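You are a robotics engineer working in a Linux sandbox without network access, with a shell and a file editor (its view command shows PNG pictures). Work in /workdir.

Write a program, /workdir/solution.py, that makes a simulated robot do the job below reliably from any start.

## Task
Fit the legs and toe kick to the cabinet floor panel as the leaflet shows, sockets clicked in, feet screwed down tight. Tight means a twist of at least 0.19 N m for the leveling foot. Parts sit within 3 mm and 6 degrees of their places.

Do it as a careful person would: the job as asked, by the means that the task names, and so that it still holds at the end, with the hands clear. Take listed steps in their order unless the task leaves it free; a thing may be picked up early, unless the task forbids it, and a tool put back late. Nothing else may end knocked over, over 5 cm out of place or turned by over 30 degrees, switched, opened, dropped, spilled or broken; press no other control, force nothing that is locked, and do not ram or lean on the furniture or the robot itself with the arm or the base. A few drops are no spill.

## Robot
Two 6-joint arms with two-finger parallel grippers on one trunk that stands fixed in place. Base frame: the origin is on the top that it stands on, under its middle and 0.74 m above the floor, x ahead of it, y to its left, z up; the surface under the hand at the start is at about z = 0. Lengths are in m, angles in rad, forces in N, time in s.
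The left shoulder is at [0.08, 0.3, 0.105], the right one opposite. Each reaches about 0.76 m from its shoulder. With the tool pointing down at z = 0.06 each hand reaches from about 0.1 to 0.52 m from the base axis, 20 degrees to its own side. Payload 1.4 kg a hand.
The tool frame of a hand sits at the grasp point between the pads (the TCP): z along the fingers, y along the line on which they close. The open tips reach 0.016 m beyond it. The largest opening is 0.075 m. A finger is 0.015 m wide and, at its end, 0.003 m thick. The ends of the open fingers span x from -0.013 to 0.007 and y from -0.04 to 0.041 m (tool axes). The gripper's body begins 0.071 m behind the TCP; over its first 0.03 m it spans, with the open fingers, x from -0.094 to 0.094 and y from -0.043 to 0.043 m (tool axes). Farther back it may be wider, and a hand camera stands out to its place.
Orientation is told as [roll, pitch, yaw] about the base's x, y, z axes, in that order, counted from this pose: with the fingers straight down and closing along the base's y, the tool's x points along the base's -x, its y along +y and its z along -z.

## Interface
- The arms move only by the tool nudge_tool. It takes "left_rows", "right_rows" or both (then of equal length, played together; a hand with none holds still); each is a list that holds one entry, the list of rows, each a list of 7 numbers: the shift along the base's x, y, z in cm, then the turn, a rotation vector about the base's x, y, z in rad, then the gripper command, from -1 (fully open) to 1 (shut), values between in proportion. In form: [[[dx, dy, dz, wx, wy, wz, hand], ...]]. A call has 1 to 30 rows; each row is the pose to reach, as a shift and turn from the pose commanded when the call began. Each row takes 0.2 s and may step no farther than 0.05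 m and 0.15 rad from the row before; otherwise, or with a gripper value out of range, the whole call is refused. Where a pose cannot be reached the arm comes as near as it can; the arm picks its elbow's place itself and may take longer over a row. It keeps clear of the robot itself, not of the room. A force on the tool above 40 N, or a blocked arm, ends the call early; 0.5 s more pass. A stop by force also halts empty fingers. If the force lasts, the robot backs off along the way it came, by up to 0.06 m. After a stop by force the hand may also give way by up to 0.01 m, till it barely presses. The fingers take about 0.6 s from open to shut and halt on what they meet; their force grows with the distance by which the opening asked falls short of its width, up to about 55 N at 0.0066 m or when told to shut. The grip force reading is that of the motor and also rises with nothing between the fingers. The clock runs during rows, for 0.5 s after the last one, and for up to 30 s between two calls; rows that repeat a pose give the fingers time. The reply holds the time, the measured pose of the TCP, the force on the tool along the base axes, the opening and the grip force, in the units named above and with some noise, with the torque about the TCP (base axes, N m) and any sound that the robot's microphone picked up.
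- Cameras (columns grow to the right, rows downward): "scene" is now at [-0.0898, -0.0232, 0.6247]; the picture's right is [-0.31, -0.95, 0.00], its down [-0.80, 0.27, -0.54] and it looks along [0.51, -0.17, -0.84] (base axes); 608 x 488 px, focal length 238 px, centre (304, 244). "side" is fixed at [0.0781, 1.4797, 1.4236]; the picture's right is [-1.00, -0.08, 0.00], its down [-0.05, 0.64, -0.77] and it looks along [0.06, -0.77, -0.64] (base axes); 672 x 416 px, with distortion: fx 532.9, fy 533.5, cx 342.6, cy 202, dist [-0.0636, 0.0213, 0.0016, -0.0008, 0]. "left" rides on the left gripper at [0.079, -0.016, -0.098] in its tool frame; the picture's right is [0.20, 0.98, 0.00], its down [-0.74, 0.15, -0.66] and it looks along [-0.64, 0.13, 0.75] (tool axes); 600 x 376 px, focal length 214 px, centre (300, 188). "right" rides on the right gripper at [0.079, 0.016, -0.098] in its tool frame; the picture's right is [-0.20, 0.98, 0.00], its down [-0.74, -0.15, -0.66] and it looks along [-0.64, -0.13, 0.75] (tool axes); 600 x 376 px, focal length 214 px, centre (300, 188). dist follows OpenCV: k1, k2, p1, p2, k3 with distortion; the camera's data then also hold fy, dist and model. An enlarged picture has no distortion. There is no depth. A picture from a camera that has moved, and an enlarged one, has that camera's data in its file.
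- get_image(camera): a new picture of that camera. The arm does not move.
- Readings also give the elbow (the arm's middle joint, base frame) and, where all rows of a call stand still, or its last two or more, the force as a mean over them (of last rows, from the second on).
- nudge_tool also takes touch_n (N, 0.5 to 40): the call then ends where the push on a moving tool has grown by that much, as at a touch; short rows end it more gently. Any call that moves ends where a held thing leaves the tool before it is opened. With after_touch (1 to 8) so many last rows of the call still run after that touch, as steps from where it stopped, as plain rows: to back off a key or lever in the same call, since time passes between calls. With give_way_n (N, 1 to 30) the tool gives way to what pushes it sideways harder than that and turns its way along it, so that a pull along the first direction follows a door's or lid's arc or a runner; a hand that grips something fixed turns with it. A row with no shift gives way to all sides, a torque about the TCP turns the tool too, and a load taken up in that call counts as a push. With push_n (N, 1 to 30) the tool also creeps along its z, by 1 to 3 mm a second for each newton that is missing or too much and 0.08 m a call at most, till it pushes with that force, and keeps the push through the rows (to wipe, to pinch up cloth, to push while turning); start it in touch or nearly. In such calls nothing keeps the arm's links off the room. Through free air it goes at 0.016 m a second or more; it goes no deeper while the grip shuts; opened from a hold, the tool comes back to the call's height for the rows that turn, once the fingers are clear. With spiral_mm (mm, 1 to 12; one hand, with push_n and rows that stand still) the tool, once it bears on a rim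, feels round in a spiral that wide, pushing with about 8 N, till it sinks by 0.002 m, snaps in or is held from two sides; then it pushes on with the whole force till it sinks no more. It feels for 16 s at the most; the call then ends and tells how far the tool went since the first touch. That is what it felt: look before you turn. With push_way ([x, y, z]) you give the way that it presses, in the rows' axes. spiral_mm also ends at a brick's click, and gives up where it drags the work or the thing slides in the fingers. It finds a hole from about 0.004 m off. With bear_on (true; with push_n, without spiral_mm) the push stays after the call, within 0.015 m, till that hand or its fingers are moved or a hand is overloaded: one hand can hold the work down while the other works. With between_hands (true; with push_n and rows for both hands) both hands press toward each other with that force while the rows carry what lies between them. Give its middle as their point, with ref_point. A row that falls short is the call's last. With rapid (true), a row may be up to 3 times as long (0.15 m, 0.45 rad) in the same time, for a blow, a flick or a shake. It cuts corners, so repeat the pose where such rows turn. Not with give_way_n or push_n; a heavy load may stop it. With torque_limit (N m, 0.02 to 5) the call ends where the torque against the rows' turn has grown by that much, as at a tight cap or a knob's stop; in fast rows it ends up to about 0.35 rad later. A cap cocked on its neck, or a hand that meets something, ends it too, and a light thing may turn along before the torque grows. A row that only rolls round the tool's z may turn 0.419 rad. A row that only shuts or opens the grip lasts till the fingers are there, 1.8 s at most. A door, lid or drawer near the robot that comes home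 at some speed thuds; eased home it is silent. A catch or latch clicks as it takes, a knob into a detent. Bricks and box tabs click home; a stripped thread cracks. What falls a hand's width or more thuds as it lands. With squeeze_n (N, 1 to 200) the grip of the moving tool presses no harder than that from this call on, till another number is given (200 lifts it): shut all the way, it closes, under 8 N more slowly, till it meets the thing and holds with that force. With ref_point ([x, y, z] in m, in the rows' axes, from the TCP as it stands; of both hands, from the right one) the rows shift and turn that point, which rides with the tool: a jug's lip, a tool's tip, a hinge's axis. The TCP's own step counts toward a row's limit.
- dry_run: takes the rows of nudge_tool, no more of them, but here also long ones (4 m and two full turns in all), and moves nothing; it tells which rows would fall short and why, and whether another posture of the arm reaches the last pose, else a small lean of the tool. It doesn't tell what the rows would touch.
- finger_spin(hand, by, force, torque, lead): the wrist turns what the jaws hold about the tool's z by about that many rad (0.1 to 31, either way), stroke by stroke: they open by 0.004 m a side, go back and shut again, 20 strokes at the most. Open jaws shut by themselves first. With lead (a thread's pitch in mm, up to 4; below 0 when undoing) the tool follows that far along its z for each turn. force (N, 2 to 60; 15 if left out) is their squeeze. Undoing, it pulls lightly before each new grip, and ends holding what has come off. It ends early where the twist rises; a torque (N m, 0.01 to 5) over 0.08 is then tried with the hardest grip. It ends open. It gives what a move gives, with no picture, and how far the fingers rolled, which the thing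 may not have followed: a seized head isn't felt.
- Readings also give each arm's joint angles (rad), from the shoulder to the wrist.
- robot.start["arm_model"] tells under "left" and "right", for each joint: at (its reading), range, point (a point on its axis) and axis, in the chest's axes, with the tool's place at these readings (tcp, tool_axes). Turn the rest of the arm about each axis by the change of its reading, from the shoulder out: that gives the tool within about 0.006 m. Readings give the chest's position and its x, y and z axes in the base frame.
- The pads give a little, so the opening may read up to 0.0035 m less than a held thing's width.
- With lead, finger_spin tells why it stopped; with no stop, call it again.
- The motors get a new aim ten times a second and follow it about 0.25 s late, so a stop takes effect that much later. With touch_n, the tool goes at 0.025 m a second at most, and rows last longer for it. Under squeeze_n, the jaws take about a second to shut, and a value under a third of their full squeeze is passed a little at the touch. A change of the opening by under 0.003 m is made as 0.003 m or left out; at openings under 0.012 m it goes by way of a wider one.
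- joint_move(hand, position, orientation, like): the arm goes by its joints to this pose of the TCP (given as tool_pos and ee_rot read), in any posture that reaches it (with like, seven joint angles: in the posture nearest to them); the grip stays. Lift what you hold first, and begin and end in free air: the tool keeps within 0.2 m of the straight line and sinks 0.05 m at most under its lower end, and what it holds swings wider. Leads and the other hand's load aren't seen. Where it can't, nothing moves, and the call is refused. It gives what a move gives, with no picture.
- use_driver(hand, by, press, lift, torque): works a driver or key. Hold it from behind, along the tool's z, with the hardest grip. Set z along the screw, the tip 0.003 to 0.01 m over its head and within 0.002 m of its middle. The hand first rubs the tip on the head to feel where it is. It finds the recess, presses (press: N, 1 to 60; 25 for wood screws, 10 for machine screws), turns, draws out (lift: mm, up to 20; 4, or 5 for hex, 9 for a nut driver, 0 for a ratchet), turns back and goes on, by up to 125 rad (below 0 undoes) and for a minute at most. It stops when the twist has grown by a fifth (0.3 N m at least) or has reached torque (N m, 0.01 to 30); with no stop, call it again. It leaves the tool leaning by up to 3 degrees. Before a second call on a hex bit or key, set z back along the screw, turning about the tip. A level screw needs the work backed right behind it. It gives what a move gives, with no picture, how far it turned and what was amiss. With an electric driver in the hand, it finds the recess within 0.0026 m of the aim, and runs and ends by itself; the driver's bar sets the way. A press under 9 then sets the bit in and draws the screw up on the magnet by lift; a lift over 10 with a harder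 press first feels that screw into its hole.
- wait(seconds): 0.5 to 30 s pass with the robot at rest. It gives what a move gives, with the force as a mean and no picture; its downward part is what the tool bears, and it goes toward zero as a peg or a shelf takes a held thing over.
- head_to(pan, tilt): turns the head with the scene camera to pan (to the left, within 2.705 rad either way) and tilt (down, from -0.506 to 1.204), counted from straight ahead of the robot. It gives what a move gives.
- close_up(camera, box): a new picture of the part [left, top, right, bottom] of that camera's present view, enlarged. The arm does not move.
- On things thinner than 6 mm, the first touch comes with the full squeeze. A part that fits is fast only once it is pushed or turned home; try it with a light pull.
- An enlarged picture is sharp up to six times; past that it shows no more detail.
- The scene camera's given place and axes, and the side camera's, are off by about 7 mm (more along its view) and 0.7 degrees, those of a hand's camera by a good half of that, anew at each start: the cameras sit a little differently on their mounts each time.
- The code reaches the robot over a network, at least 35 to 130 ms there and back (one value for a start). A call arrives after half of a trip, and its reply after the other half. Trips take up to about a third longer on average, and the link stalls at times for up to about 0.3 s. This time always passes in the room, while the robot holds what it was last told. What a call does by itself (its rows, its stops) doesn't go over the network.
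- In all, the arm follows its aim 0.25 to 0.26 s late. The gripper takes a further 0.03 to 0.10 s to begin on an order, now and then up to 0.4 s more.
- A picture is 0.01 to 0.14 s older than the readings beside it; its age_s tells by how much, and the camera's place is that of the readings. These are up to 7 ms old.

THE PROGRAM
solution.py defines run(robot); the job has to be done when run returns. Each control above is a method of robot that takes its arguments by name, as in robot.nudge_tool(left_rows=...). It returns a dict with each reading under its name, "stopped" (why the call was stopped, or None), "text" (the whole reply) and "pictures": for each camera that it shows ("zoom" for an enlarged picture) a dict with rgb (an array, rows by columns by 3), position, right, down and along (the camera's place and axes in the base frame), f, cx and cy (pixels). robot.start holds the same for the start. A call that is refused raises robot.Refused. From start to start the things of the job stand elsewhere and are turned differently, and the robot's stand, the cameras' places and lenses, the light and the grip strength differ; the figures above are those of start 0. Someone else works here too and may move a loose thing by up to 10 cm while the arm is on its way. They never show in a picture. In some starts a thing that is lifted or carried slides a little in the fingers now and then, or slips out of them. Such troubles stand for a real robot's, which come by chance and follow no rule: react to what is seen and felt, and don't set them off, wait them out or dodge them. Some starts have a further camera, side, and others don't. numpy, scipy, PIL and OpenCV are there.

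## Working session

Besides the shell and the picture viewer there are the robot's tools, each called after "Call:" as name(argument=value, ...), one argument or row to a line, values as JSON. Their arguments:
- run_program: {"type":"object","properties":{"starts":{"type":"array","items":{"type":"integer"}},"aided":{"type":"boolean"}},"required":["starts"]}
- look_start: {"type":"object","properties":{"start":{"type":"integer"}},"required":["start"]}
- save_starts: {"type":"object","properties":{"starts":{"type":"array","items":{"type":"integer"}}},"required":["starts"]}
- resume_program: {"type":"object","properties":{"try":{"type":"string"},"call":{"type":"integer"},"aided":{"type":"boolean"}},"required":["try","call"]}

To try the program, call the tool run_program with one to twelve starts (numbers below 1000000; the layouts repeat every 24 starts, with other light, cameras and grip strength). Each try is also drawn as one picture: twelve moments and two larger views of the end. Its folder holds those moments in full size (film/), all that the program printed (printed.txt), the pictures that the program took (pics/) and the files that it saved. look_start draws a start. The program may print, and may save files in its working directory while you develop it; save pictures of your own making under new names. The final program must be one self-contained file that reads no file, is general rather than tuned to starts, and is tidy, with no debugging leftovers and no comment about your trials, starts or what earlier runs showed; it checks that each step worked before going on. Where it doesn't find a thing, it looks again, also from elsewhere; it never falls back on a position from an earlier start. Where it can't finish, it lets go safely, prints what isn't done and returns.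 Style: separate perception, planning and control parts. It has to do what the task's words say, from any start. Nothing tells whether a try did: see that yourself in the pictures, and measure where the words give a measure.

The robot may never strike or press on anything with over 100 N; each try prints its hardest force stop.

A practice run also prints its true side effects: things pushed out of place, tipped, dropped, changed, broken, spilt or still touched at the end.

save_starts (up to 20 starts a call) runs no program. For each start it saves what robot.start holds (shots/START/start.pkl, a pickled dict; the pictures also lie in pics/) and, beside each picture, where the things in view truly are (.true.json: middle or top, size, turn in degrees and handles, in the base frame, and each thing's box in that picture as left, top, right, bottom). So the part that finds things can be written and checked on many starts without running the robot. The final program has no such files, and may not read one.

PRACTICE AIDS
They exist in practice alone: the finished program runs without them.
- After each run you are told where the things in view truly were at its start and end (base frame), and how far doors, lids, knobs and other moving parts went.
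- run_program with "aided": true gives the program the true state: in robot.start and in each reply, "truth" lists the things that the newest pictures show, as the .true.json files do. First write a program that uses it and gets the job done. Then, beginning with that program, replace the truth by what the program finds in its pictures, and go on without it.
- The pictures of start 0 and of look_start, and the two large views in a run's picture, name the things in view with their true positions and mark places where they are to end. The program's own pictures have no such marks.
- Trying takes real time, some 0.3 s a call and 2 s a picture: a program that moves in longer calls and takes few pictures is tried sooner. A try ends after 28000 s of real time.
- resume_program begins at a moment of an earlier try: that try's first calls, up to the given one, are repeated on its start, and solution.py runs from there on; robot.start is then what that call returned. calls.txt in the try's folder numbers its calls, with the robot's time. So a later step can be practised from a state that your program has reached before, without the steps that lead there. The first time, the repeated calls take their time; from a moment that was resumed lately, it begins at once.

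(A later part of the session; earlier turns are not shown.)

```bash
cd /workdir; cat src/40_vision.py src/50_filter.py
```

```text
# ======================================================================================
# Perception: edge models in single pictures.  Poses here are in the camera's frame.
# ======================================================================================

class Picture:
    def __init__(self, rgb, focal, centre):
        self.rgb, self.focal, self.centre = rgb, focal, np.asarray(centre, float)
        self.size = np.array(rgb.shape[1::-1])
        self.smooth = cv2.GaussianBlur(rgb.astype(np.float32), (0, 0), 0.8)
        self.light = cv2.GaussianBlur(self.smooth.mean(axis=2), (0, 0), 3) + 20
        self.noise, self.fields = None, {}
        self.fields[0] = self.thin_edges()

    @classmethod
    def of(cls, data):
        return cls(data["rgb"], data["f"], (data["cx"] - 0.5, data["cy"] - 0.5))

    def thin_edges(self):
        """Per pixel: the doubled-angle direction of the edge there, with a length that saturates at 1."""
        dx, dy = (cv2.Sobel(self.smooth, cv2.CV_32F, *order, scale=0.125) for order in ((1, 0), (0, 1)))
        xx, yy, xy = (dx * dx).mean(axis=2), (dy * dy).mean(axis=2), (dx * dy).mean(axis=2)
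        slope, doubled = np.sqrt(xx + yy), np.arctan2(2 * xy, xx - yy)
        contrast = slope / self.light
        self.noise = max(0.008, 2.2 * np.percentile(contrast, 35))
        across = np.dstack([np.cos(doubled / 2), np.sin(doubled / 2)])
        grid = np.dstack(np.meshgrid(*map(np.arange, self.size)))
        crest = (slope >= self.sample(slope, grid + across)) & (slope > self.sample(slope, grid - across))
        weight = crest * contrast ** 4 / (contrast ** 4 + self.noise ** 4)
        return np.dstack([weight * np.cos(doubled), weight * np.sin(doubled)]).astype(np.float32)

    def field(self, blur):
        if blur not in self.fields:
            self.fields[blur] = cv2.GaussianBlur(self.fields[0], (0, 0), blur) * np.float32(2.5 * blur)
        return self.fields[blur]

    @staticmethod
    def sample(image, pixels, border=cv2.BORDER_REPLICATE):
        pixels = np.clip(pixels, -1e3, 1e4).astype(np.float32)
        return cv2.remap(image, pixels[..., 0], pixels[..., 1], cv2.INTER_LINEAR, borderMode=border)

    def pixels(self, points):
        return points[..., :2] / np.maximum(points[..., 2:], 1e-3) * self.focal + self.centre

    def rays(self, pixels):
        return np.c_[(np.asarray(pixels, float) - self.centre) / self.focal, np.ones(len(pixels))]

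    def shows(self, points, border=4):
        pixels = self.pixels(points)
        return (points[..., 2] > 0.03) & np.all((pixels > border) & (pixels < self.size - 1 - border), axis=-1)

    def trace(self, frames, edges):
        """Where edge samples fall in the picture, and their directions there."""
        points = apply(frames, edges[:, :3])
        tangents = edges[:, 3:] @ np.swapaxes(frames[..., :3, :3], -1, -2)
        along = tangents[..., :2] * points[..., 2:] - points[..., :2] * tangents[..., 2:]
        return points, self.pixels(points), along / (length(along)[..., None] + 1e-12)

    def agreement(self, frames, edges, blur):
        """For each of a stack of poses and each sample: 1 on an edge that runs its way, 0 on none."""
        _, pixels, along = self.trace(frames, edges)
        field = self.sample(self.field(blur), pixels, cv2.BORDER_CONSTANT)
        a, b = along[..., 0], along[..., 1]
        return np.clip(field[..., 0] * (b * b - a * a) - field[..., 1] * 2 * a * b, -0.5, 1.0)

    def crossings(self, pixels, along, reach):
        """Signed distances to the edges that cross each sample's normal; infinite where there is none."""
        normals = np.c_[along[:, 1], -along[:, 0]]
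        steps = np.arange(-reach - 2, reach + 3)
        line = pixels[:, None] + steps[:, None] * normals[:, None]
        profile = np.mean([self.sample(self.smooth, line + k * along[:, None]) for k in range(-2, 3)], axis=0)
        slope = np.sqrt(np.mean((profile[:, 2:] - profile[:, :-2]) ** 2, axis=2)) / 2
        before, here, after = slope[:, :-2], slope[:, 1:-1], slope[:, 2:]
        least = np.maximum(0.7 * self.noise * self.sample(self.light, pixels[:, None]), 0.25 * here.max(axis=1)[:, None])
        offsets = steps[2:-2] + 0.5 * (before - after) / np.minimum(before - 2 * here + after, -1e-9)
        return normals, np.where((here >= before) & (here > after) & (here > least), offsets, np.inf)

    def blue_only(self):
        red, green, blue = np.moveaxis(self.smooth, 2, 0)
        blueness = np.clip(((blue - red) / (blue + red + 20) - 0.08) / 0.12, 0, 1) * (blue > green)
        closed = cv2.morphologyEx(blueness.astype(np.float32), cv2.MORPH_CLOSE, np.ones((7, 7)))
        return Picture(np.dstack([200 * closed] * 3).astype(np.uint8), self.focal, self.centre)

    def colour_at(self, points):
        return np.median(self.sample(self.smooth, self.pixels(points)[None])[0], axis=0)

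    def straight_lines(self, shortest):
        crests = (length(self.fields[0]) > 0.6).astype(np.uint8)
        lines = cv2.HoughLinesP(crests, 1, 0.5 * DEG, shortest // 2, minLineLength=shortest, maxLineGap=3)
        lines = np.zeros((0, 2, 2)) if lines is None else lines.reshape(-1, 2, 2).astype(float)
        return lines[np.argsort(-length(lines[:, 0] - lines[:, 1]))]


class Match:
    """A fitted pose, the information that the picture gives about it, and how well the edges agree."""

    def __init__(self, frame, information, pull, quality, count, surprise):
        self.frame, self.information, self.pull = frame, information, pull
        self.quality, self.count, self.surprise = quality, count, surprise

    @property
    def merit(self):
        return self.quality - 0.002 * self.surprise


class EdgeFit:
    """Fits one shape to one picture.  Blockers are (shape, pose, margin) of what may stand in front of it."""

    def __init__(self, picture, shape, blockers=()):
        self.picture, self.shape, self.blockers = picture, shape, blockers

    def unblocked(self, points):
        seen = self.picture.shows(points)
        for shape, frame, margin in self.blockers:
            if not seen.any():
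                break
            middle = apply(frame, shape.middle)[0]
            if length(np.cross(points[seen], middle) / length(points[seen])[:, None]).min() < shape.radius + margin:
                back = inverse(frame)
                seen[seen] = ~shape.hides(back[:3, 3], apply(back, points[seen]), margin)
        return seen

    def edges(self, frame, most=260):
        edges = self.shape.edges_from(inverse(frame)[:3, 3])
        edges = edges[self.unblocked(apply(frame, edges[:, :3]))]
        return edges[np.linspace(0, len(edges) - 1, min(most, len(edges))).astype(int)]

    def quality(self, frame, blur=1.0):
        edges = self.edges(frame)
        return (self.picture.agreement(frame[None], edges, blur).mean(), len(edges)) if len(edges) else (0.0, 0)

    def gradients(self, frame, points, normals):
        """How far each sample moves along its normal, in pixels, per unit step of the pose."""
        sideways = np.c_[normals, -(normals * points[:, :2]).sum(axis=1) / points[:, 2]]
        sideways *= self.picture.focal / points[:, 2:]
        return np.c_[sideways, np.cross(points - frame[:3, 3], sideways)]

    def search(self, guess, spread, keep=4):
        """Promising poses within the prior, by sampling it ever more finely."""
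        edges = self.edges(guess, 120)
        points, _, along = self.picture.trace(guess, edges)
        gradients = self.gradients(guess, points, np.c_[along[:, 1], -along[:, 0]])
        blur = np.sqrt(np.mean(np.sum(gradients @ spread * gradients, axis=1)))
        if blur < 1.0:
            return [guess]
        random, root, width = np.random.default_rng(0), np.linalg.cholesky(spread), 1.2
        parents, count = np.zeros((1, 6)), int(np.clip(150 * blur, 400, 2500))
        while True:
            draws = parents[np.arange(count) % len(parents)]
            draws[len(parents):] += width * random.normal(size=(count - len(parents), 6))
            level = float(np.clip(np.round(0.3 * blur * width), 1, 8))
            scores = self.picture.agreement(nudged(guess, draws @ root.T), edges, level).mean(axis=1)
            parents = draws[np.argsort(0.002 * np.sum(draws ** 2, axis=1) - scores)[:count // 16]]
            width *= 0.55
            if blur * width < 0.6:
                break
        chosen = []
        for step in parents @ root.T:
            if len(chosen) < keep and all(np.abs(gradients @ (step - other)).mean() > 1.5 for other in chosen):
                chosen.append(step)
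        return [nudged(guess, step) for step in chosen]

    def refine(self, frame, guess, spread):
        prior = np.linalg.inv(spread)
        for reach in (5, 3, 2):
            edges = self.edges(frame)
            if len(edges) < 12:
                return None
            points, pixels, along = self.picture.trace(frame, edges)
            normals, offsets = self.picture.crossings(pixels, along, reach)
            gradients = self.gradients(frame, points, normals)
            noise = (0.4 ** 2 + (0.15 * MM * self.picture.focal / points[:, 2]) ** 2) * max(1.0, len(edges) / 40)
            away, step = difference(frame, guess), np.zeros(6)
            for _ in range(4):
                errors = offsets - (gradients @ step)[:, None]
                errors = errors[np.arange(len(edges)), np.abs(errors).argmin(axis=1)]
                weights = 1 / (1 + (errors / (0.45 * reach)) ** 2) ** 2 / noise
                errors = np.where(np.isfinite(errors), errors, 0)
                information, pull = (gradients.T * weights) @ gradients, gradients.T @ (weights * errors)
                change = np.linalg.solve(information + prior, pull - prior @ (away + step))
                step += change
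            frame = nudged(frame, step)
        away = difference(frame, guess)
        return Match(frame, information, pull - information @ change, *self.quality(frame), away @ prior @ away)

    def best(self, guess, spread):
        if len(self.edges(guess)) < 12:
            return None
        spread = spread + variances([0.02 * MM] * 3, [0.01 * DEG] * 3)
        matches = [self.refine(start, guess, spread) for start in [guess] + self.search(guess, spread)]
        return max(filter(None, matches), key=lambda match: match.merit, default=None)

    def best_spin(self, frame, period):
        """The pose turned about its own axis to where the edges agree best, and by how much it stands out."""
        turns = np.arange(-period / 2, period / 2, 3 * DEG)
        scores = np.array([self.quality(frame @ spin(turn), 1.5)[0] for turn in turns])
        return frame @ spin(turns[scores.argmax()]), scores.max() - np.median(scores)


def on_plane(picture, camera, pixels, height):
    """Where the sight lines through the pixels meet a level plane; camera is its pose in the room."""
    rays = picture.rays(pixels) @ camera[:3, :3].T
    return camera[:3, 3] + rays * ((height - camera[2, 3]) / np.minimum(rays[:, 2:], -1e-3))


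def scan_patches(fit, camera, rests, centres, size):
    """Poses in the room, best first, at which the shape may lie in one of its resting poses on square patches."""
    view, found = inverse(camera), []
    offsets = np.arange(-size / 2, size / 2, 2.5 * MM)
    grid = pose(position=np.array(list(itertools.product(offsets, offsets, [0.0]))))
    for centre, rest in itertools.product(centres, rests):
        middle = shift(*centre) @ rest
        edges = fit.shape.edges_from((inverse(middle) @ camera)[:3, 3])
        edges = edges[::1 + len(edges) // 70]
        scores = fit.picture.agreement(view @ grid @ middle, edges, 1.5).mean(axis=1)
        if scores.max() > 0.25:
            found.append((scores.max(), grid[scores.argmax()] @ middle))
    return [frame for _, frame in sorted(found, key=lambda item: -item[0])]


def scan_lines(fit, camera, rails, inside):
    """Poses in the room, best first, that lay a long level edge of the shape on a straight line in the picture.

    A rail is a resting pose that puts such an edge along the y axis, with that edge's height.
    """
    view, found = inverse(camera), []
    slides = pose(position=np.outer(np.arange(-0.2, 0.2, 4 * MM), Y))
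    for line, (rest, height) in itertools.product(fit.picture.straight_lines(36)[:70], rails):
        ends = on_plane(fit.picture, camera, line, height)
        run, middle = ends[1] - ends[0], ends.mean(axis=0)
        if not inside(middle) or length(run) > 0.45:
            continue
        for sense in (-1, 1):
            rail = shift(*middle[:2]) @ spin(np.arctan2(-sense * run[0], sense * run[1]))
            edges = fit.shape.edges_from((inverse(rail @ rest) @ camera)[:3, 3])[::2]
            frames = rail @ slides @ rest
            scores = fit.picture.agreement(view @ frames, edges, 2.0).mean(axis=1)
            found.append((scores.max(), frames[scores.argmax()]))
    return [frame for _, frame in sorted(found, key=lambda item: -item[0])]


def scan_label(blue, camera):
    """Poses in the room at which the panel may lie, going by blue strips of its label's size."""
    count, regions = cv2.connectedComponents((blue.rgb[..., 0] > 100).astype(np.uint8))
    found = []
    for region in range(1, count):
        pixels = np.argwhere(regions == region)[:, ::-1]
        if len(pixels) < 60:
            continue
        points = on_plane(blue, camera, pixels, PANEL_TOP)[:, :2]
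        middle, sides, angle = cv2.minAreaRect((points / MM).astype(np.float32))
        if 110 < max(sides) < 330 and 8 < min(sides) < 55 and length(np.array(middle)) < 800:
            across = angle * DEG + (np.pi / 2 if sides[0] > sides[1] else 0)
            found += [shift(*np.multiply(middle, MM)) @ spin(across + turn) @ shift(-0.109) for turn in (0, np.pi)]
    return found


# ======================================================================================
# Perception: one Kalman filter for the poses of all things and the errors of both arms
# ======================================================================================

STATE_SIZE = 2 * 29 + 6 * sum(kind.count for kind in KINDS)


def lever(arm):
    """How a step of a frame shows at a point that lies this far from its origin."""
    return np.block([[np.eye(3), np.cross(arm, np.eye(3))], [np.zeros((3, 3)), np.eye(3)]])


def turned(rotation):
    return np.kron(np.eye(2), rotation)


class Belief:
    """A pose, and how it changes with the filter's state."""

    def __init__(self, frame, slope=None):
        self.frame, self.slope = frame, np.zeros((6, STATE_SIZE)) if slope is None else slope

    def __matmul__(self, other):
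        frame = self.frame @ other.frame
        slope = lever(frame[:3, 3] - self.frame[:3, 3]) @ self.slope + turned(self.frame[:3, :3]) @ other.slope
        return Belief(frame, slope)

    def inverse(self):
        back = inverse(self.frame)
        return Belief(back, -turned(back[:3, :3]) @ lever(-self.frame[:3, 3]) @ self.slope)


class Unknown:
    """A pose or a vector in the filter's state."""

    def __init__(self, span):
        self.span, self.value = span, None

    def belief(self):
        return Belief(self.value, np.eye(6, STATE_SIZE, self.span.start))

    def move(self, step):
        if self.value is not None:
            self.value = nudged(self.value, step) if self.value.ndim == 2 else self.value + step


class Filter:
    def __init__(self):
        self.spread, self.unknowns = np.zeros((STATE_SIZE, STATE_SIZE)), []

    def unknown(self, value=None, spread=np.zeros((6, 6))):
        first = self.unknowns[-1].span.stop if self.unknowns else 0
        self.unknowns.append(Unknown(slice(first, first + len(spread))))
        self.reset(self.unknowns[-1], value, spread)
        return self.unknowns[-1]

    def reset(self, unknown, value, spread):
        unknown.value = value
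        self.loosen(unknown, spread, keep=0.0)

    def loosen(self, unknown, spread, keep=1.0):
        self.spread[unknown.span] *= keep
        self.spread[:, unknown.span] *= keep
        self.spread[unknown.span, unknown.span] += spread

    def spread_of(self, belief):
        return belief.slope @ self.spread @ belief.slope.T

    def correct(self, predict, match, floor):
        """Takes in a match of the pose that predict() gives; no picture tells it better than the floor."""
        soften = np.linalg.inv(np.eye(6) + match.information @ floor)
        information, pull, moved = soften @ match.information, soften @ match.pull, np.zeros(STATE_SIZE)
        for _ in range(2):
            belief = predict()
            cross = self.spread @ belief.slope.T
            gain = cross @ np.linalg.inv(np.eye(6) + information @ belief.slope @ cross)
            step = gain @ (pull - information @ (difference(belief.frame, match.frame) - belief.slope @ moved))
            for unknown in self.unknowns:
                unknown.move((step - moved)[unknown.span])
            moved = step
        self.spread -= gain @ information @ cross.T
        self.spread = (self.spread + self.spread.T) / 2


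def camera_pose(data):
    return pose(nearest_rotation(np.transpose([data["right"], data["down"], data["along"]])), data["position"])


class ArmModel:
    """Where an arm's tool and camera truly are, given the joint angles that it reads."""

    JITTER = variances([0.5 * MM] * 3, [0.12 * DEG] * 3)
    known = True

    def __init__(self, hand, start, estimate):
        self.hand, self.estimate = hand, estimate
        self.chain = Chain(start["arm_model"][hand], start["chest position"])
        self.angles, self.opening = self.chain.start, start[hand + "_width"]
        self.stand = shift(*self.chain.base)
        self.read_mount = inverse(self.chain.forward(self.angles)) @ camera_pose(start["pictures"][hand])
        axes = turned(self.read_mount[:3, :3])
        self.base = estimate.unknown(self.stand, variances([7 * MM] * 3, [1.0 * DEG] * 3))
        self.bends = estimate.unknown(np.zeros(11), variances([0.8 * DEG] * 3, [2.5 * DEG] * 3,
                                                              np.array([0.06, 0.08, 0.35, 0.35, 0.35]) * DEG))
        self.jitter = estimate.unknown(pose(), self.JITTER)
        self.mount = estimate.unknown(self.read_mount, axes @ variances(3 * MM, 3 * MM, 5.5 * MM, [0.3 * DEG] * 3) @ axes.T)

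    def read(self, angles):
        """Takes a new reading.  The error that the model leaves out fades and renews as the arm moves."""
        keep = np.exp(-length(angles - self.angles) / 0.5)
        self.angles, self.jitter.value = angles, nudged(pose(), keep * difference(self.jitter.value, pose()))
        self.estimate.loosen(self.jitter, (1 - keep ** 2) * self.JITTER, keep)

    def bend(self, angles):
        return self.bends.value[:6] + np.r_[0, self.bends.value[6:]] * self.chain.weight_torques(angles)

    def frames(self, angles):
        """The true tool poses and joint places for postures as they are read."""
        tools, _, joints = self.chain.frames(angles + self.bend(angles))
        placed = self.base.value @ inverse(self.stand)
        return placed @ tools @ self.jitter.value, apply(placed, joints)

    def postures(self, tools):
        """The joint angles that are read when the tool is truly at these poses."""
        bent = self.chain.backward(self.stand @ inverse(self.base.value) @ tools @ inverse(self.jitter.value))
        return bent - self.bend(bent - self.bends.value[:6])

    @property
    def frame(self):
        return self.frames(self.angles)[0]

    def belief(self):
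        tool, axes, joints = self.chain.frames(self.angles + self.bend(self.angles))
        per_joint = np.c_[np.cross(axes, tool[:3, 3] - joints), axes].T
        arm = Belief(tool)
        arm.slope[:, self.bends.span] = np.c_[per_joint, (per_joint * self.chain.weight_torques(self.angles))[:, 1:]]
        return self.base.belief() @ Belief(inverse(self.stand)) @ arm @ self.jitter.belief()

    def camera(self):
        return self.belief() @ self.mount.belief()


class Thing:
    """One part.  Its pose is kept relative to what carries it: the room, the panel or a hand."""

    def __init__(self, kind, estimate):
        self.kind, self.estimate, self.pose = kind, estimate, estimate.unknown()
        self.last_seen = None
        self.forget()

    def put(self, parent, frame, spread):
        """Sets the pose in the parent's frame; the spread is given in that frame's axes."""
        self.parent, self.misses = parent, 0
        self.estimate.reset(self.pose, frame, spread)

    def forget(self):
        if self.known:
            self.last_seen = self.frame[:3, 3] * (1, 1, 0)
        self.put(None, None, np.zeros((6, 6)))
        self.fitted, self.spin_known = False, self.kind not in (SOCKET, CLIP, POST)

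    def loosen(self, spread):
        self.estimate.loosen(self.pose, spread)

    def leeway(self):
        """The spread by which it may have been pushed about, or have slid in the fingers."""
        if self.held:
            pivot = lever(self.pose.value[:3, 3] - PAD)
            return pivot @ variances(4 * MM, 0.4 * MM, 4 * MM, 1.2 * DEG, 7 * DEG, 4 * DEG) @ pivot.T
        rocking = (2 * MM, 1.5 * DEG, 1.5 * DEG) if self.fitted else (0.2 * MM, 0.1 * DEG, 0.1 * DEG)
        return variances(4 * MM, 4 * MM, rocking, (1.5 if self.shape.radius > 0.1 else 6) * DEG)

    @property
    def held(self):
        return isinstance(self.parent, ArmModel)

    @property
    def known(self):
        return self.pose.value is not None and (self.parent is None or self.parent.known)

    @property
    def shape(self):
        return self.kind.shape if self.spin_known else self.kind.probe

    @property
    def frame(self):
        return self.pose.value if self.parent is None else self.parent.frame @ self.pose.value

    def belief(self):
        return self.pose.belief() if self.parent is None else self.parent.belief() @ self.pose.belief()
```

```bash
cd /workdir; cat src/55_scene.py src/60_planning.py
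```

```text
# ======================================================================================
# Perception: the scene, and what one picture tells about it
# ======================================================================================

CELL = 0.04
CELLS = np.array(list(itertools.product(np.arange(-0.1, 0.66, CELL), np.arange(-0.7, 0.71, CELL), [0.0])))
FIT_FLOOR = variances([0.15 * MM] * 3, [0.12 * DEG] * 3)


def lying(sideways, turn):
    """The spread of a pose that rests on a level surface."""
    return variances(sideways, sideways, 0.3 * MM, 0.2 * DEG, 0.2 * DEG, turn)


class Scene:
    def __init__(self, start):
        self.estimate = Filter()
        self.arms = {hand: ArmModel(hand, start, self.estimate) for hand in HANDS}
        self.things = [Thing(kind, self.estimate) for kind in KINDS for _ in range(kind.count)]
        self.panel, self.board, self.leaflet = self.things[:3]
        self.fixtures, self.hunches = {}, []
        self.random, self.whim = np.random.default_rng(0), 0.0

    def all(self, kind):
        return [thing for thing in self.things if thing.kind is kind]

    def known(self):
        return [thing for thing in self.things if thing.known]

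    def missing(self):
        return [thing for thing in self.things if thing.pose.value is None]

    def loose(self, kind):
        return [thing for thing in self.all(kind) if thing.known and not thing.fitted]

    def likely_cells(self):
        """What is missing most likely lies where it was last seen, where there was a hunch, or near its fellows."""
        kinds = {thing.kind for thing in self.missing()}
        leads = [(thing.last_seen, 0.11, 20) for thing in self.missing() if thing.last_seen is not None]
        leads += [(place, 0.04, 20) for kind, place, _ in self.hunches if kind in kinds and self.is_free(place + 0.03 * Z, 0)]
        leads += [(thing.frame[:3, 3], 0.18, 4) for kind in kinds for thing in self.loose(kind)]
        bumps = [weight * np.exp(-(length(CELLS - place) / width) ** 2) for place, width, weight in leads]
        return 1 + np.max(bumps + [np.zeros(len(CELLS))], axis=0)

    def floor(self, point, kind):
        """The height at which a part of this kind rests there."""
        if self.panel.known and PANEL.shape.distance(apply(inverse(self.panel.frame), point))[0] < 1 * MM:
            return PANEL_TOP
        shape, frame = self.fixtures.get("rack", (TABLE, pose()))
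        return FIXTURE_FLOOR if kind is POST and shape.distance(apply(inverse(frame), point))[0] < 1 * MM else 0.0

    def bodies(self, but=()):
        """The shape and pose of everything on the table that is known."""
        return [(thing.shape, thing.frame) for thing in self.known() if thing not in but] + list(self.fixtures.values())

    def note_fixtures(self):
        """The posts' rack and the board's holders are where those parts are first seen to stand."""
        if self.board.known:
            self.fixtures.setdefault("holders", (HOLDERS, self.board.frame @ shift(z=-FIXTURE_FLOOR)))
        posts = self.all(POST)
        if all(post.known for post in posts):
            places = np.array([post.frame[:2, 3] for post in posts])
            along = np.linalg.svd(places - places.mean(axis=0))[2][0]
            self.fixtures.setdefault("rack", (RACK, shift(*places.mean(axis=0)) @ spin(np.arctan2(along[1], along[0]))))

    def blockers(self, arm, camera, but=None):
        """What may stand in a hand camera's sight: shapes, their poses in the camera's frame, and margins."""
        tool, view = inverse(arm.mount.value), inverse(camera)
        fingers = [(FINGERS[side], tool @ shift(y=side * arm.opening / 2), 1.5 * MM) for side in FINGERS]
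        bodies = [(shape, view @ frame, (-0.5 if shape is PANEL.shape else 1.0) * MM) for shape, frame in self.bodies([but])]
        return [(PALM, tool, 2 * MM)] + fingers + bodies

    def cells_in_sight(self, arm, camera, picture):
        """For each cell of the table, how much of a part on it would show, if it is near and steeply seen."""
        near = (length(CELLS - camera[:3, 3]) < 0.5) & (length(CELLS[:, :2] - camera[:2, 3]) < 1.7 * camera[2, 3])
        points = (CELLS[near, None] + np.vstack([ring(0.025, 0.02, 4), 0.04 * Z])).reshape(-1, 3)
        share = np.zeros(len(CELLS))
        shown = EdgeFit(picture, None, self.blockers(arm, camera)).unblocked(apply(inverse(camera), points))
        share[near] = shown.reshape(-1, 5).mean(axis=1)
        return share

    def is_free(self, point, room):
        return all(shape.distance(apply(inverse(frame), point))[0] > room for shape, frame in self.bodies())


class View:
    """One picture from a hand's camera."""

    def __init__(self, scene, hand, data):
        self.scene, self.arm, self.picture = scene, scene.arms[hand], Picture.of(data)
        self.arm.read(self.arm.chain.backward(camera_pose(data) @ inverse(self.arm.read_mount)))

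    @property
    def camera(self):
        return self.arm.frame @ self.arm.mount.value

    def fit(self, shape, thing=None, picture=None):
        return EdgeFit(picture or self.picture, shape, self.scene.blockers(self.arm, self.camera, thing))

    def predict(self, thing):
        return self.arm.camera().inverse() @ thing.belief()

    def prior(self, thing):
        belief = self.predict(thing)
        return belief.frame, self.scene.estimate.spread_of(belief)

    def accept(self, thing, match):
        thing.misses = 0
        self.scene.estimate.correct(lambda: self.predict(thing), match, FIT_FLOOR * (400 if thing.kind is LEAFLET else 1))

    def calibrate_mount(self):
        """The fingers show in every picture, and so tell how the camera sits on the hand."""
        eye = self.arm.read_mount[:3, 3]

        def predict():
            return self.arm.mount.belief().inverse() @ Belief(shift(*eye))

        fit = EdgeFit(self.picture, finger_edges(self.arm.opening, eye))
        match = fit.best(predict().frame, self.scene.estimate.spread_of(predict()))
        note("mount", self.arm.hand, match and match.quality)  #DEV
        if match and match.quality > 0.45:
            self.scene.estimate.correct(predict, match, variances([0.5 * MM] * 3, [0.2 * DEG] * 3))

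    def track(self, thing, leeway=1.0):
        """Refits a known thing.  Returns whether it was seen, or None if the picture can't tell."""
        frame, spread = self.prior(thing)
        fit, small = self.fit(thing.shape, thing), thing.shape.radius < 0.1
        size = self.picture.focal * thing.shape.radius / length(apply(frame, thing.shape.middle)[0])
        shown = len(fit.edges(frame, most=10 ** 4))
        share = shown / max(1, len(thing.shape.edges_from(inverse(frame)[:3, 3])))
        if size < 15 or shown < 25 or share < (0.4 if small else 0.1):
            return None
        match = fit.best(frame, spread)
        seen = bool(match and match.quality > 0.36 and match.surprise < 30)
        if not seen or match.quality < 0.6:
            slope, extra = self.predict(thing).slope[:, thing.pose.span], leeway ** 2 * thing.leeway()
            other = fit.best(frame, spread + slope @ extra @ slope.T)
            if other and other.count > 45 and other.quality > max(0.48, seen and match.quality + 0.09):
                note("   MOVED", thing.kind.name, match and round(match.quality, 2), 1e3 * difference(self.camera @ other.frame, thing.frame))  #DEV
                thing.loosen(extra)
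                match, seen = other, True
        note_fit("track", self, thing, match, seen)  #DEV
        if seen:
            self.accept(thing, match)
        elif share > (0.7 if small else 0.3) and size > 22:
            thing.misses += 1
        return seen

    def track_all(self):
        """Refits the known things in the picture, the panel first and then from near to far."""
        eye = self.camera[:3, 3]
        order = sorted(self.scene.known(), key=lambda t: (t is not self.scene.panel, length(t.frame[:3, 3] - eye)))
        return {thing: self.track(thing) for thing in order if thing.kind is not LEAFLET}

    def find_spin(self, thing):
        """Finds how a part is turned about its own axis, once its place is known."""
        frame = self.predict(thing).frame
        best, lead = self.fit(thing.kind.shape, thing).best_spin(frame, thing.kind.period)
        note("spin", thing.kind.name, round(lead, 3))  #DEV
        if lead > 0.035:
            turn = inverse(frame) @ best
            thing.pose.value, thing.spin_known = thing.pose.value @ turn, True
            axis = np.r_[0, 0, 0, thing.pose.value[:3, 2]]
            thing.loosen(np.outer(axis, axis) * (3 * DEG) ** 2)
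            self.track(thing)

    def try_pose(self, thing, frame, spread):
        thing.put(None, frame, spread)
        match = self.fit(thing.shape, thing).best(*self.prior(thing))
        thing.put(None, None, 0 * spread)
        return match

    def adopt(self, thing, frame, spread, match):
        thing.put(None, frame, spread)
        self.accept(thing, match)
        note_fit("FOUND", self, thing, match, True)  #DEV

    def find_panel(self):
        panel, blue, spread = self.scene.panel, self.picture.blue_only(), lying(0.02, 6 * DEG)
        tries = []
        for frame in scan_label(blue, self.camera):
            panel.put(None, frame, spread)
            guess, prior = self.prior(panel)
            rough = self.fit(PANEL.probe, panel, blue).best(guess, prior)
            if rough and rough.quality > 0.3:
                narrowed = np.linalg.inv(np.linalg.inv(prior) + 0.05 * rough.information)
                match = self.fit(PANEL.shape, panel).best(rough.frame, narrowed)
                tries += [(match, frame)] if match else []
                note_fit("try", self, panel, match, None)  #DEV
            panel.put(None, None, 0 * spread)
        match, frame = max(tries, key=lambda item: item[0].quality, default=(None, None))
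        if match and match.quality > 0.55 and match.count > 150:
            self.adopt(panel, frame, spread, match)

    def find_long(self, thing, rails, least_quality, least_count):
        """Looks for a big thing along the picture's straight lines; one of its ends has to show as well."""
        def inside(point):
            return 0 < point[0] < 0.7 and abs(point[1]) < 0.7 and self.scene.is_free(point, 0.01)

        def plausible(frame):
            faces_robot = thing.kind is not LEAFLET or frame[:2, 0] @ frame[:2, 3] > 0.6 * length(frame[:2, 3])
            spine = thing.shape.middle * (1, 0, 0.2) + np.outer(np.linspace(-0.17, 0.17, 7), Y)
            return faces_robot and all(self.scene.is_free(point, 0.005) for point in apply(frame, spine))

        spread = variances(0.015, 0.015, 0.5 * MM, 0.3 * DEG, 0.3 * DEG, 2.5 * DEG)
        fit, tries = self.fit(thing.shape), []
        for frame in itertools.islice(filter(plausible, scan_lines(fit, self.camera, rails, inside)[:40]), 6):
            match = self.try_pose(thing, frame, spread)
            note_fit("try", self, thing, match, None, frame)  #DEV
            if match and match.count >= least_count and match.quality > least_quality:
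                edges = fit.edges(match.frame)
                ends = edges[abs(edges[:, 4]) < 0.5]
                if len(ends) >= 12 and self.picture.agreement(match.frame[None], ends, 1.0).mean() > 0.55:
                    tries.append((match, frame))
        if tries:
            match, frame = max(tries, key=lambda item: item[0].quality)
            self.adopt(thing, frame, spread, match)

    def colour_fits(self, kind, frame):
        """Clips are orange, feet are grey, and sockets and posts are black."""
        radius, height = {SOCKET: (0.018, SOCKET_HEIGHT), CLIP: (0.0225, 0.022), POST: (0.012, POST_SHOULDER),
                          FOOT: (0.015, FOOT_HEIGHT)}[kind]
        red, green, blue = colour = self.picture.colour_at(apply(frame, ring(radius, height, 16)))
        around = self.picture.colour_at(apply(frame, ring(0.05, 0, 24)))
        orange, darkness = (red - green) / (red + green + 10), colour.mean() / (around.mean() + 1)
        self.colour = np.round([orange, darkness, (red - blue) / (red + blue + 10)], 2)  #DEV
        return orange > 0.17 if kind is CLIP else orange < 0.17 and (darkness > 0.55 if kind is FOOT else darkness < 1.5)

    def convinces(self, kind, match):
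        """A fair match is only a hunch, till a picture from elsewhere bears it out."""
        place, eye = (self.camera @ match.frame)[:3, 3], self.camera[:3, 3]
        repeated = any(kind is sort and length(place - there) < 8 * MM and length(eye - seen_from) > 0.05
                       for sort, there, seen_from in self.scene.hunches)
        self.scene.hunches.append((kind, place, eye))
        return repeated or match.quality > 0.53 and match.count > 50

    def find_small(self, cells):
        spread, tries = lying(6 * MM, 0.5 * DEG), []
        for kind in (SOCKET, CLIP, POST, FOOT):
            blank = next((thing for thing in self.scene.missing() if thing.kind is kind), None)
            if blank is None:
                continue
            centres = [cell + self.scene.floor(cell, kind) * Z for cell in cells]
            frames = scan_patches(self.fit(kind.probe), self.camera, [pose()], centres, CELL)
            frames = [shift(*frame[:2, 3], self.scene.floor(frame[:3, 3] * (1, 1, 0), kind)) for frame in frames]
            frames = [frame for frame in frames if self.scene.is_free(apply(frame, kind.probe.middle), 0.015)]
            for frame in apart(frames, 0.012)[:8]:
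                match = self.try_pose(blank, frame, spread)
                if match and match.count > 44 and match.quality > 0.43 and self.colour_fits(kind, match.frame):
                    tries.append((match, frame, kind))
                note_fit("try", self, blank, match, getattr(self, "colour", None), frame)  #DEV
        for match, frame, kind in sorted(tries, key=lambda item: -item[0].quality):
            blank = next((thing for thing in self.scene.missing() if thing.kind is kind), None)
            if blank is None or not self.scene.is_free(apply(frame, kind.probe.middle), 0.015):
                continue
            if self.convinces(kind, match):
                self.adopt(blank, frame, spread, match)
                if kind is CLIP:
                    self.find_spin(blank)

    def find_missing(self):
        """Looks for all that is not known yet, and returns which cells were searched."""
        scene = self.scene
        if not scene.panel.known:
            self.find_panel()
        if not scene.panel.known:
            self.find_long(scene.panel, [(shift(x), PANEL_TOP) for x in (-0.12, 0.12)], 0.68, 170)
        if not scene.board.known:
            rest = shift(BOARD_THICKNESS / 2, 0, FIXTURE_FLOOR)
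            self.find_long(scene.board, [(rest, FIXTURE_FLOOR + BOARD_HEIGHT)], 0.68, 130)
        if scene.leaflet.known and self.track(scene.leaflet) is False:
            scene.leaflet.forget()
        if scene.panel.known and not scene.leaflet.known:
            self.find_long(scene.leaflet, [(pose(), 0.002)], 0.68, 70)
        in_sight = scene.cells_in_sight(self.arm, self.camera, self.picture)
        self.find_small(CELLS[in_sight > 0.3])
        return in_sight > 0.9


def apart(frames, distance):
    kept = []
    for frame in frames:
        if all(length(frame[:3, 3] - other[:3, 3]) > distance for other in kept):
            kept.append(frame)
    return kept


# ======================================================================================
# Planning: free space, paths and viewpoints
# ======================================================================================

FAR = 0.05
TRAVEL_MARGIN = 0.018
JOINT_WEIGHTS = np.array([1.0, 1.0, 1.0, 0.5, 0.5, 0.3])


def link_spheres(joints):
    """Spheres along the upper arm, the forearm and the wrist."""
    spans = [(1, 2, (0.5, 0.75, 1.0), 0.04), (2, 3, (0.2, 0.4, 0.6, 0.8, 1.0), 0.04), (3, 4, (0.5, 1.0), 0.04)]
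    centres = [(1 - t) * joints[..., a, :] + t * joints[..., b, :] for a, b, ts, _ in spans for t in ts]
    return np.stack(centres, axis=-2), np.array([radius for _, _, ts, radius in spans for _ in ts])


def arm_spheres(arm, postures, on_tool):
    tools, joints = arm.frames(postures)
    centres, radii = link_spheres(joints)
    return np.concatenate([centres, apply(tools, on_tool[:, :3])], axis=-2), np.r_[radii, on_tool[:, 3]]


class Space:
    """The room that one arm has, with its fingers this far apart and perhaps with a load in them."""

    def __init__(self, scene, hand, opening, load=None, but=(), extra=(), alone=False):
        self.arm, self.on_tool = scene.arms[hand], hand_spheres(opening)
        if load:
            skin = apply(load.pose.value, load.shape.skin())
            self.on_tool = np.vstack([self.on_tool, np.c_[skin, np.zeros(len(skin))]])
        self.bodies = [(shape, pose()) for shape in (TABLE, SURROUNDINGS, MAST)] + list(extra)
        self.bodies += scene.bodies(but=[load, *but])
        self.bases = [arm.base.value for arm in scene.arms.values()]
        other = next(arm for arm in scene.arms.values() if arm is not self.arm)
        self.other = None if alone else arm_spheres(other, other.angles, hand_spheres(other.opening)[-24:])

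    def clearances(self, postures):
        """For each posture, the gap to each body, counted up to FAR."""
        centres, radii = arm_spheres(self.arm, postures, self.on_tool)
        gaps = [self.gap(shape, frame, centres, radii) for shape, frame in self.bodies]
        gaps += [self.gap(ARM_BASE, frame, centres[:, 8:], radii[8:]) for frame in self.bases]
        gaps.append(self.sphere_gap(centres[:, 10:], radii[10:], centres[:, :2], radii[:2]))
        if self.other:
            gaps.append(self.sphere_gap(centres, radii, self.other[0][None], self.other[1] + 0.01))
        return np.minimum(np.transpose(gaps), FAR)

    @staticmethod
    def gap(shape, frame, centres, radii):
        near = length(centres - apply(frame, shape.middle)) < shape.radius + radii + FAR
        gaps = np.full(near.shape, FAR + radii.max())
        if near.any():
            gaps[near] = shape.distance(apply(inverse(frame), centres[near]))
        return (gaps - radii).min(axis=1)

    @staticmethod
    def sphere_gap(centres, radii, others, other_radii):
        gaps = [(length(centres - others[:, k:k + 1]) - radii).min(axis=1) - radius for k, radius in enumerate(other_radii)]
        return np.min(gaps, axis=0)

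    def path(self, goal, random):
        """Postures that lead from the present one to the goal, by straight moves of the joints."""
        ends = np.array([self.arm.angles, goal])
        end_gaps, end_tools = self.clearances(ends), self.arm.frames(ends)[0]

        def free(postures, margin):
            away = length(self.arm.frames(postures)[0][:, None, :3, 3] - end_tools[:, :3, 3])
            needed = np.minimum(margin, (end_gaps - 1.5 * MM + 0.15 * away[..., None]).min(axis=1))
            return np.all(self.clearances(postures) >= needed, axis=1)

        def free_between(a, b, margin):
            return free(np.linspace(a, b, 3 + int(length((b - a) * JOINT_WEIGHTS) / 0.03)), margin).all()

        if free_between(*ends, TRAVEL_MARGIN):
            return [goal]
        for margin, count in ((TRAVEL_MARGIN, 400), (TRAVEL_MARGIN, 1500), (0.6 * TRAVEL_MARGIN, 3000)):
            nodes = self.detours(ends, count, random)
            nodes = np.vstack([ends, nodes[free(nodes, margin + 3 * MM)][:250]])
            route = shortest_route(nodes, lambda a, b: free_between(a, b, margin))
            if route:
                return route
        raise Setback("no free path")

    def detours(self, ends, count, random):
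        """Reachable postures scattered round the straight way, mostly above it."""
        between = ends[0] + np.clip(random.uniform(-0.2, 1.2, (count, 1)), 0, 1) * (ends[1] - ends[0])
        tools = self.arm.frames(between)[0]
        scatter = random.normal(size=(count, 6)) * (0.07, 0.07, 0.05, 0.2, 0.2, 0.5) + (0, 0, 0.05, 0, 0, 0)
        scatter *= random.uniform(0.3, 1.3, (count, 1))
        postures = self.arm.postures(pose(rot(scatter[:, 3:]) @ tools[:, :3, :3], tools[:, :3, 3] + scatter[:, :3]))
        return postures[self.arm.chain.slack(postures) > 0.08]


def shortest_route(nodes, is_free):
    """The shortest chain from the first node to the second, testing only the links that it would use."""
    costs = length((nodes[:, None] - nodes) * JOINT_WEIGHTS) ** 1.3 + 0.15
    tested = set()
    for _ in range(500):
        before = dijkstra(costs, indices=0, return_predecessors=True)[1]
        if before[1] < 0:
            break
        route = [1]
        while route[0]:
            route.insert(0, before[route[0]])
        for link in zip(route, route[1:]):
            if link not in tested and not is_free(*nodes[list(link)]):
                costs[link] = costs[link[::-1]] = np.inf
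                break
            tested.add(link)
        else:
            return list(nodes[route[1:]])
    return None


def tool_over(arm, bearing, reach, height, tilt=0.0, roll=0.0):
    """Tool poses in polar terms about the arm's base; the tilt leans the fingers outward."""
    place = pose(rot(-np.multiply.outer(tilt, Y)), np.multiply.outer(reach, X) + np.multiply.outer(height, Z))
    return arm.stand @ spin(bearing) @ place @ spin(roll) @ pose(TOOL_DOWN)


def best_viewpoints(scene, hand, picture, wanted):
    """Postures from which the hand's camera shows the most of the wanted cells, best first, with their worth."""
    arm = scene.arms[hand]
    draws = scene.random.uniform((-1.9, 0.12, 0.15, -0.1, -1.7), (1.9, 0.33, 0.26, 0.7, 1.7), (900, 5))
    postures = arm.postures(tool_over(arm, *draws.T))
    postures = postures[arm.chain.slack(postures) > 0.1]
    space = Space(scene, hand, MAX_OPENING, extra=[(UNSEEN, pose())], alone=True)
    postures = postures[space.clearances(postures).min(axis=1) > TRAVEL_MARGIN]
    cameras = arm.frames(postures)[0] @ arm.mount.value
    points = apply(inverse(cameras), CELLS + 0.025 * Z)
    columns, rows = np.moveaxis(picture.pixels(points) / picture.size, -1, 0)
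    clear_of_fingers = (rows < 0.42) | (abs(columns - 0.5) > 0.3) & (rows < 0.7)
    steep = length(CELLS[:, :2] - cameras[:, None, :2, 3]) < 1.5 * cameras[:, None, 2, 3]
    sharp = np.clip((0.5 - length(points)) / 0.12, 0, 1)
    effort = 1 + 0.15 * length((postures - arm.angles) * JOINT_WEIGHTS)
    likely = np.argsort(-((picture.shows(points, 25) * clear_of_fingers * steep * sharp) @ wanted) / effort)[:12]
    return [((scene.cells_in_sight(arm, cameras[k], picture) > 0.9) * sharp[k] @ wanted / effort[k], postures[k])
            for k in likely]
```

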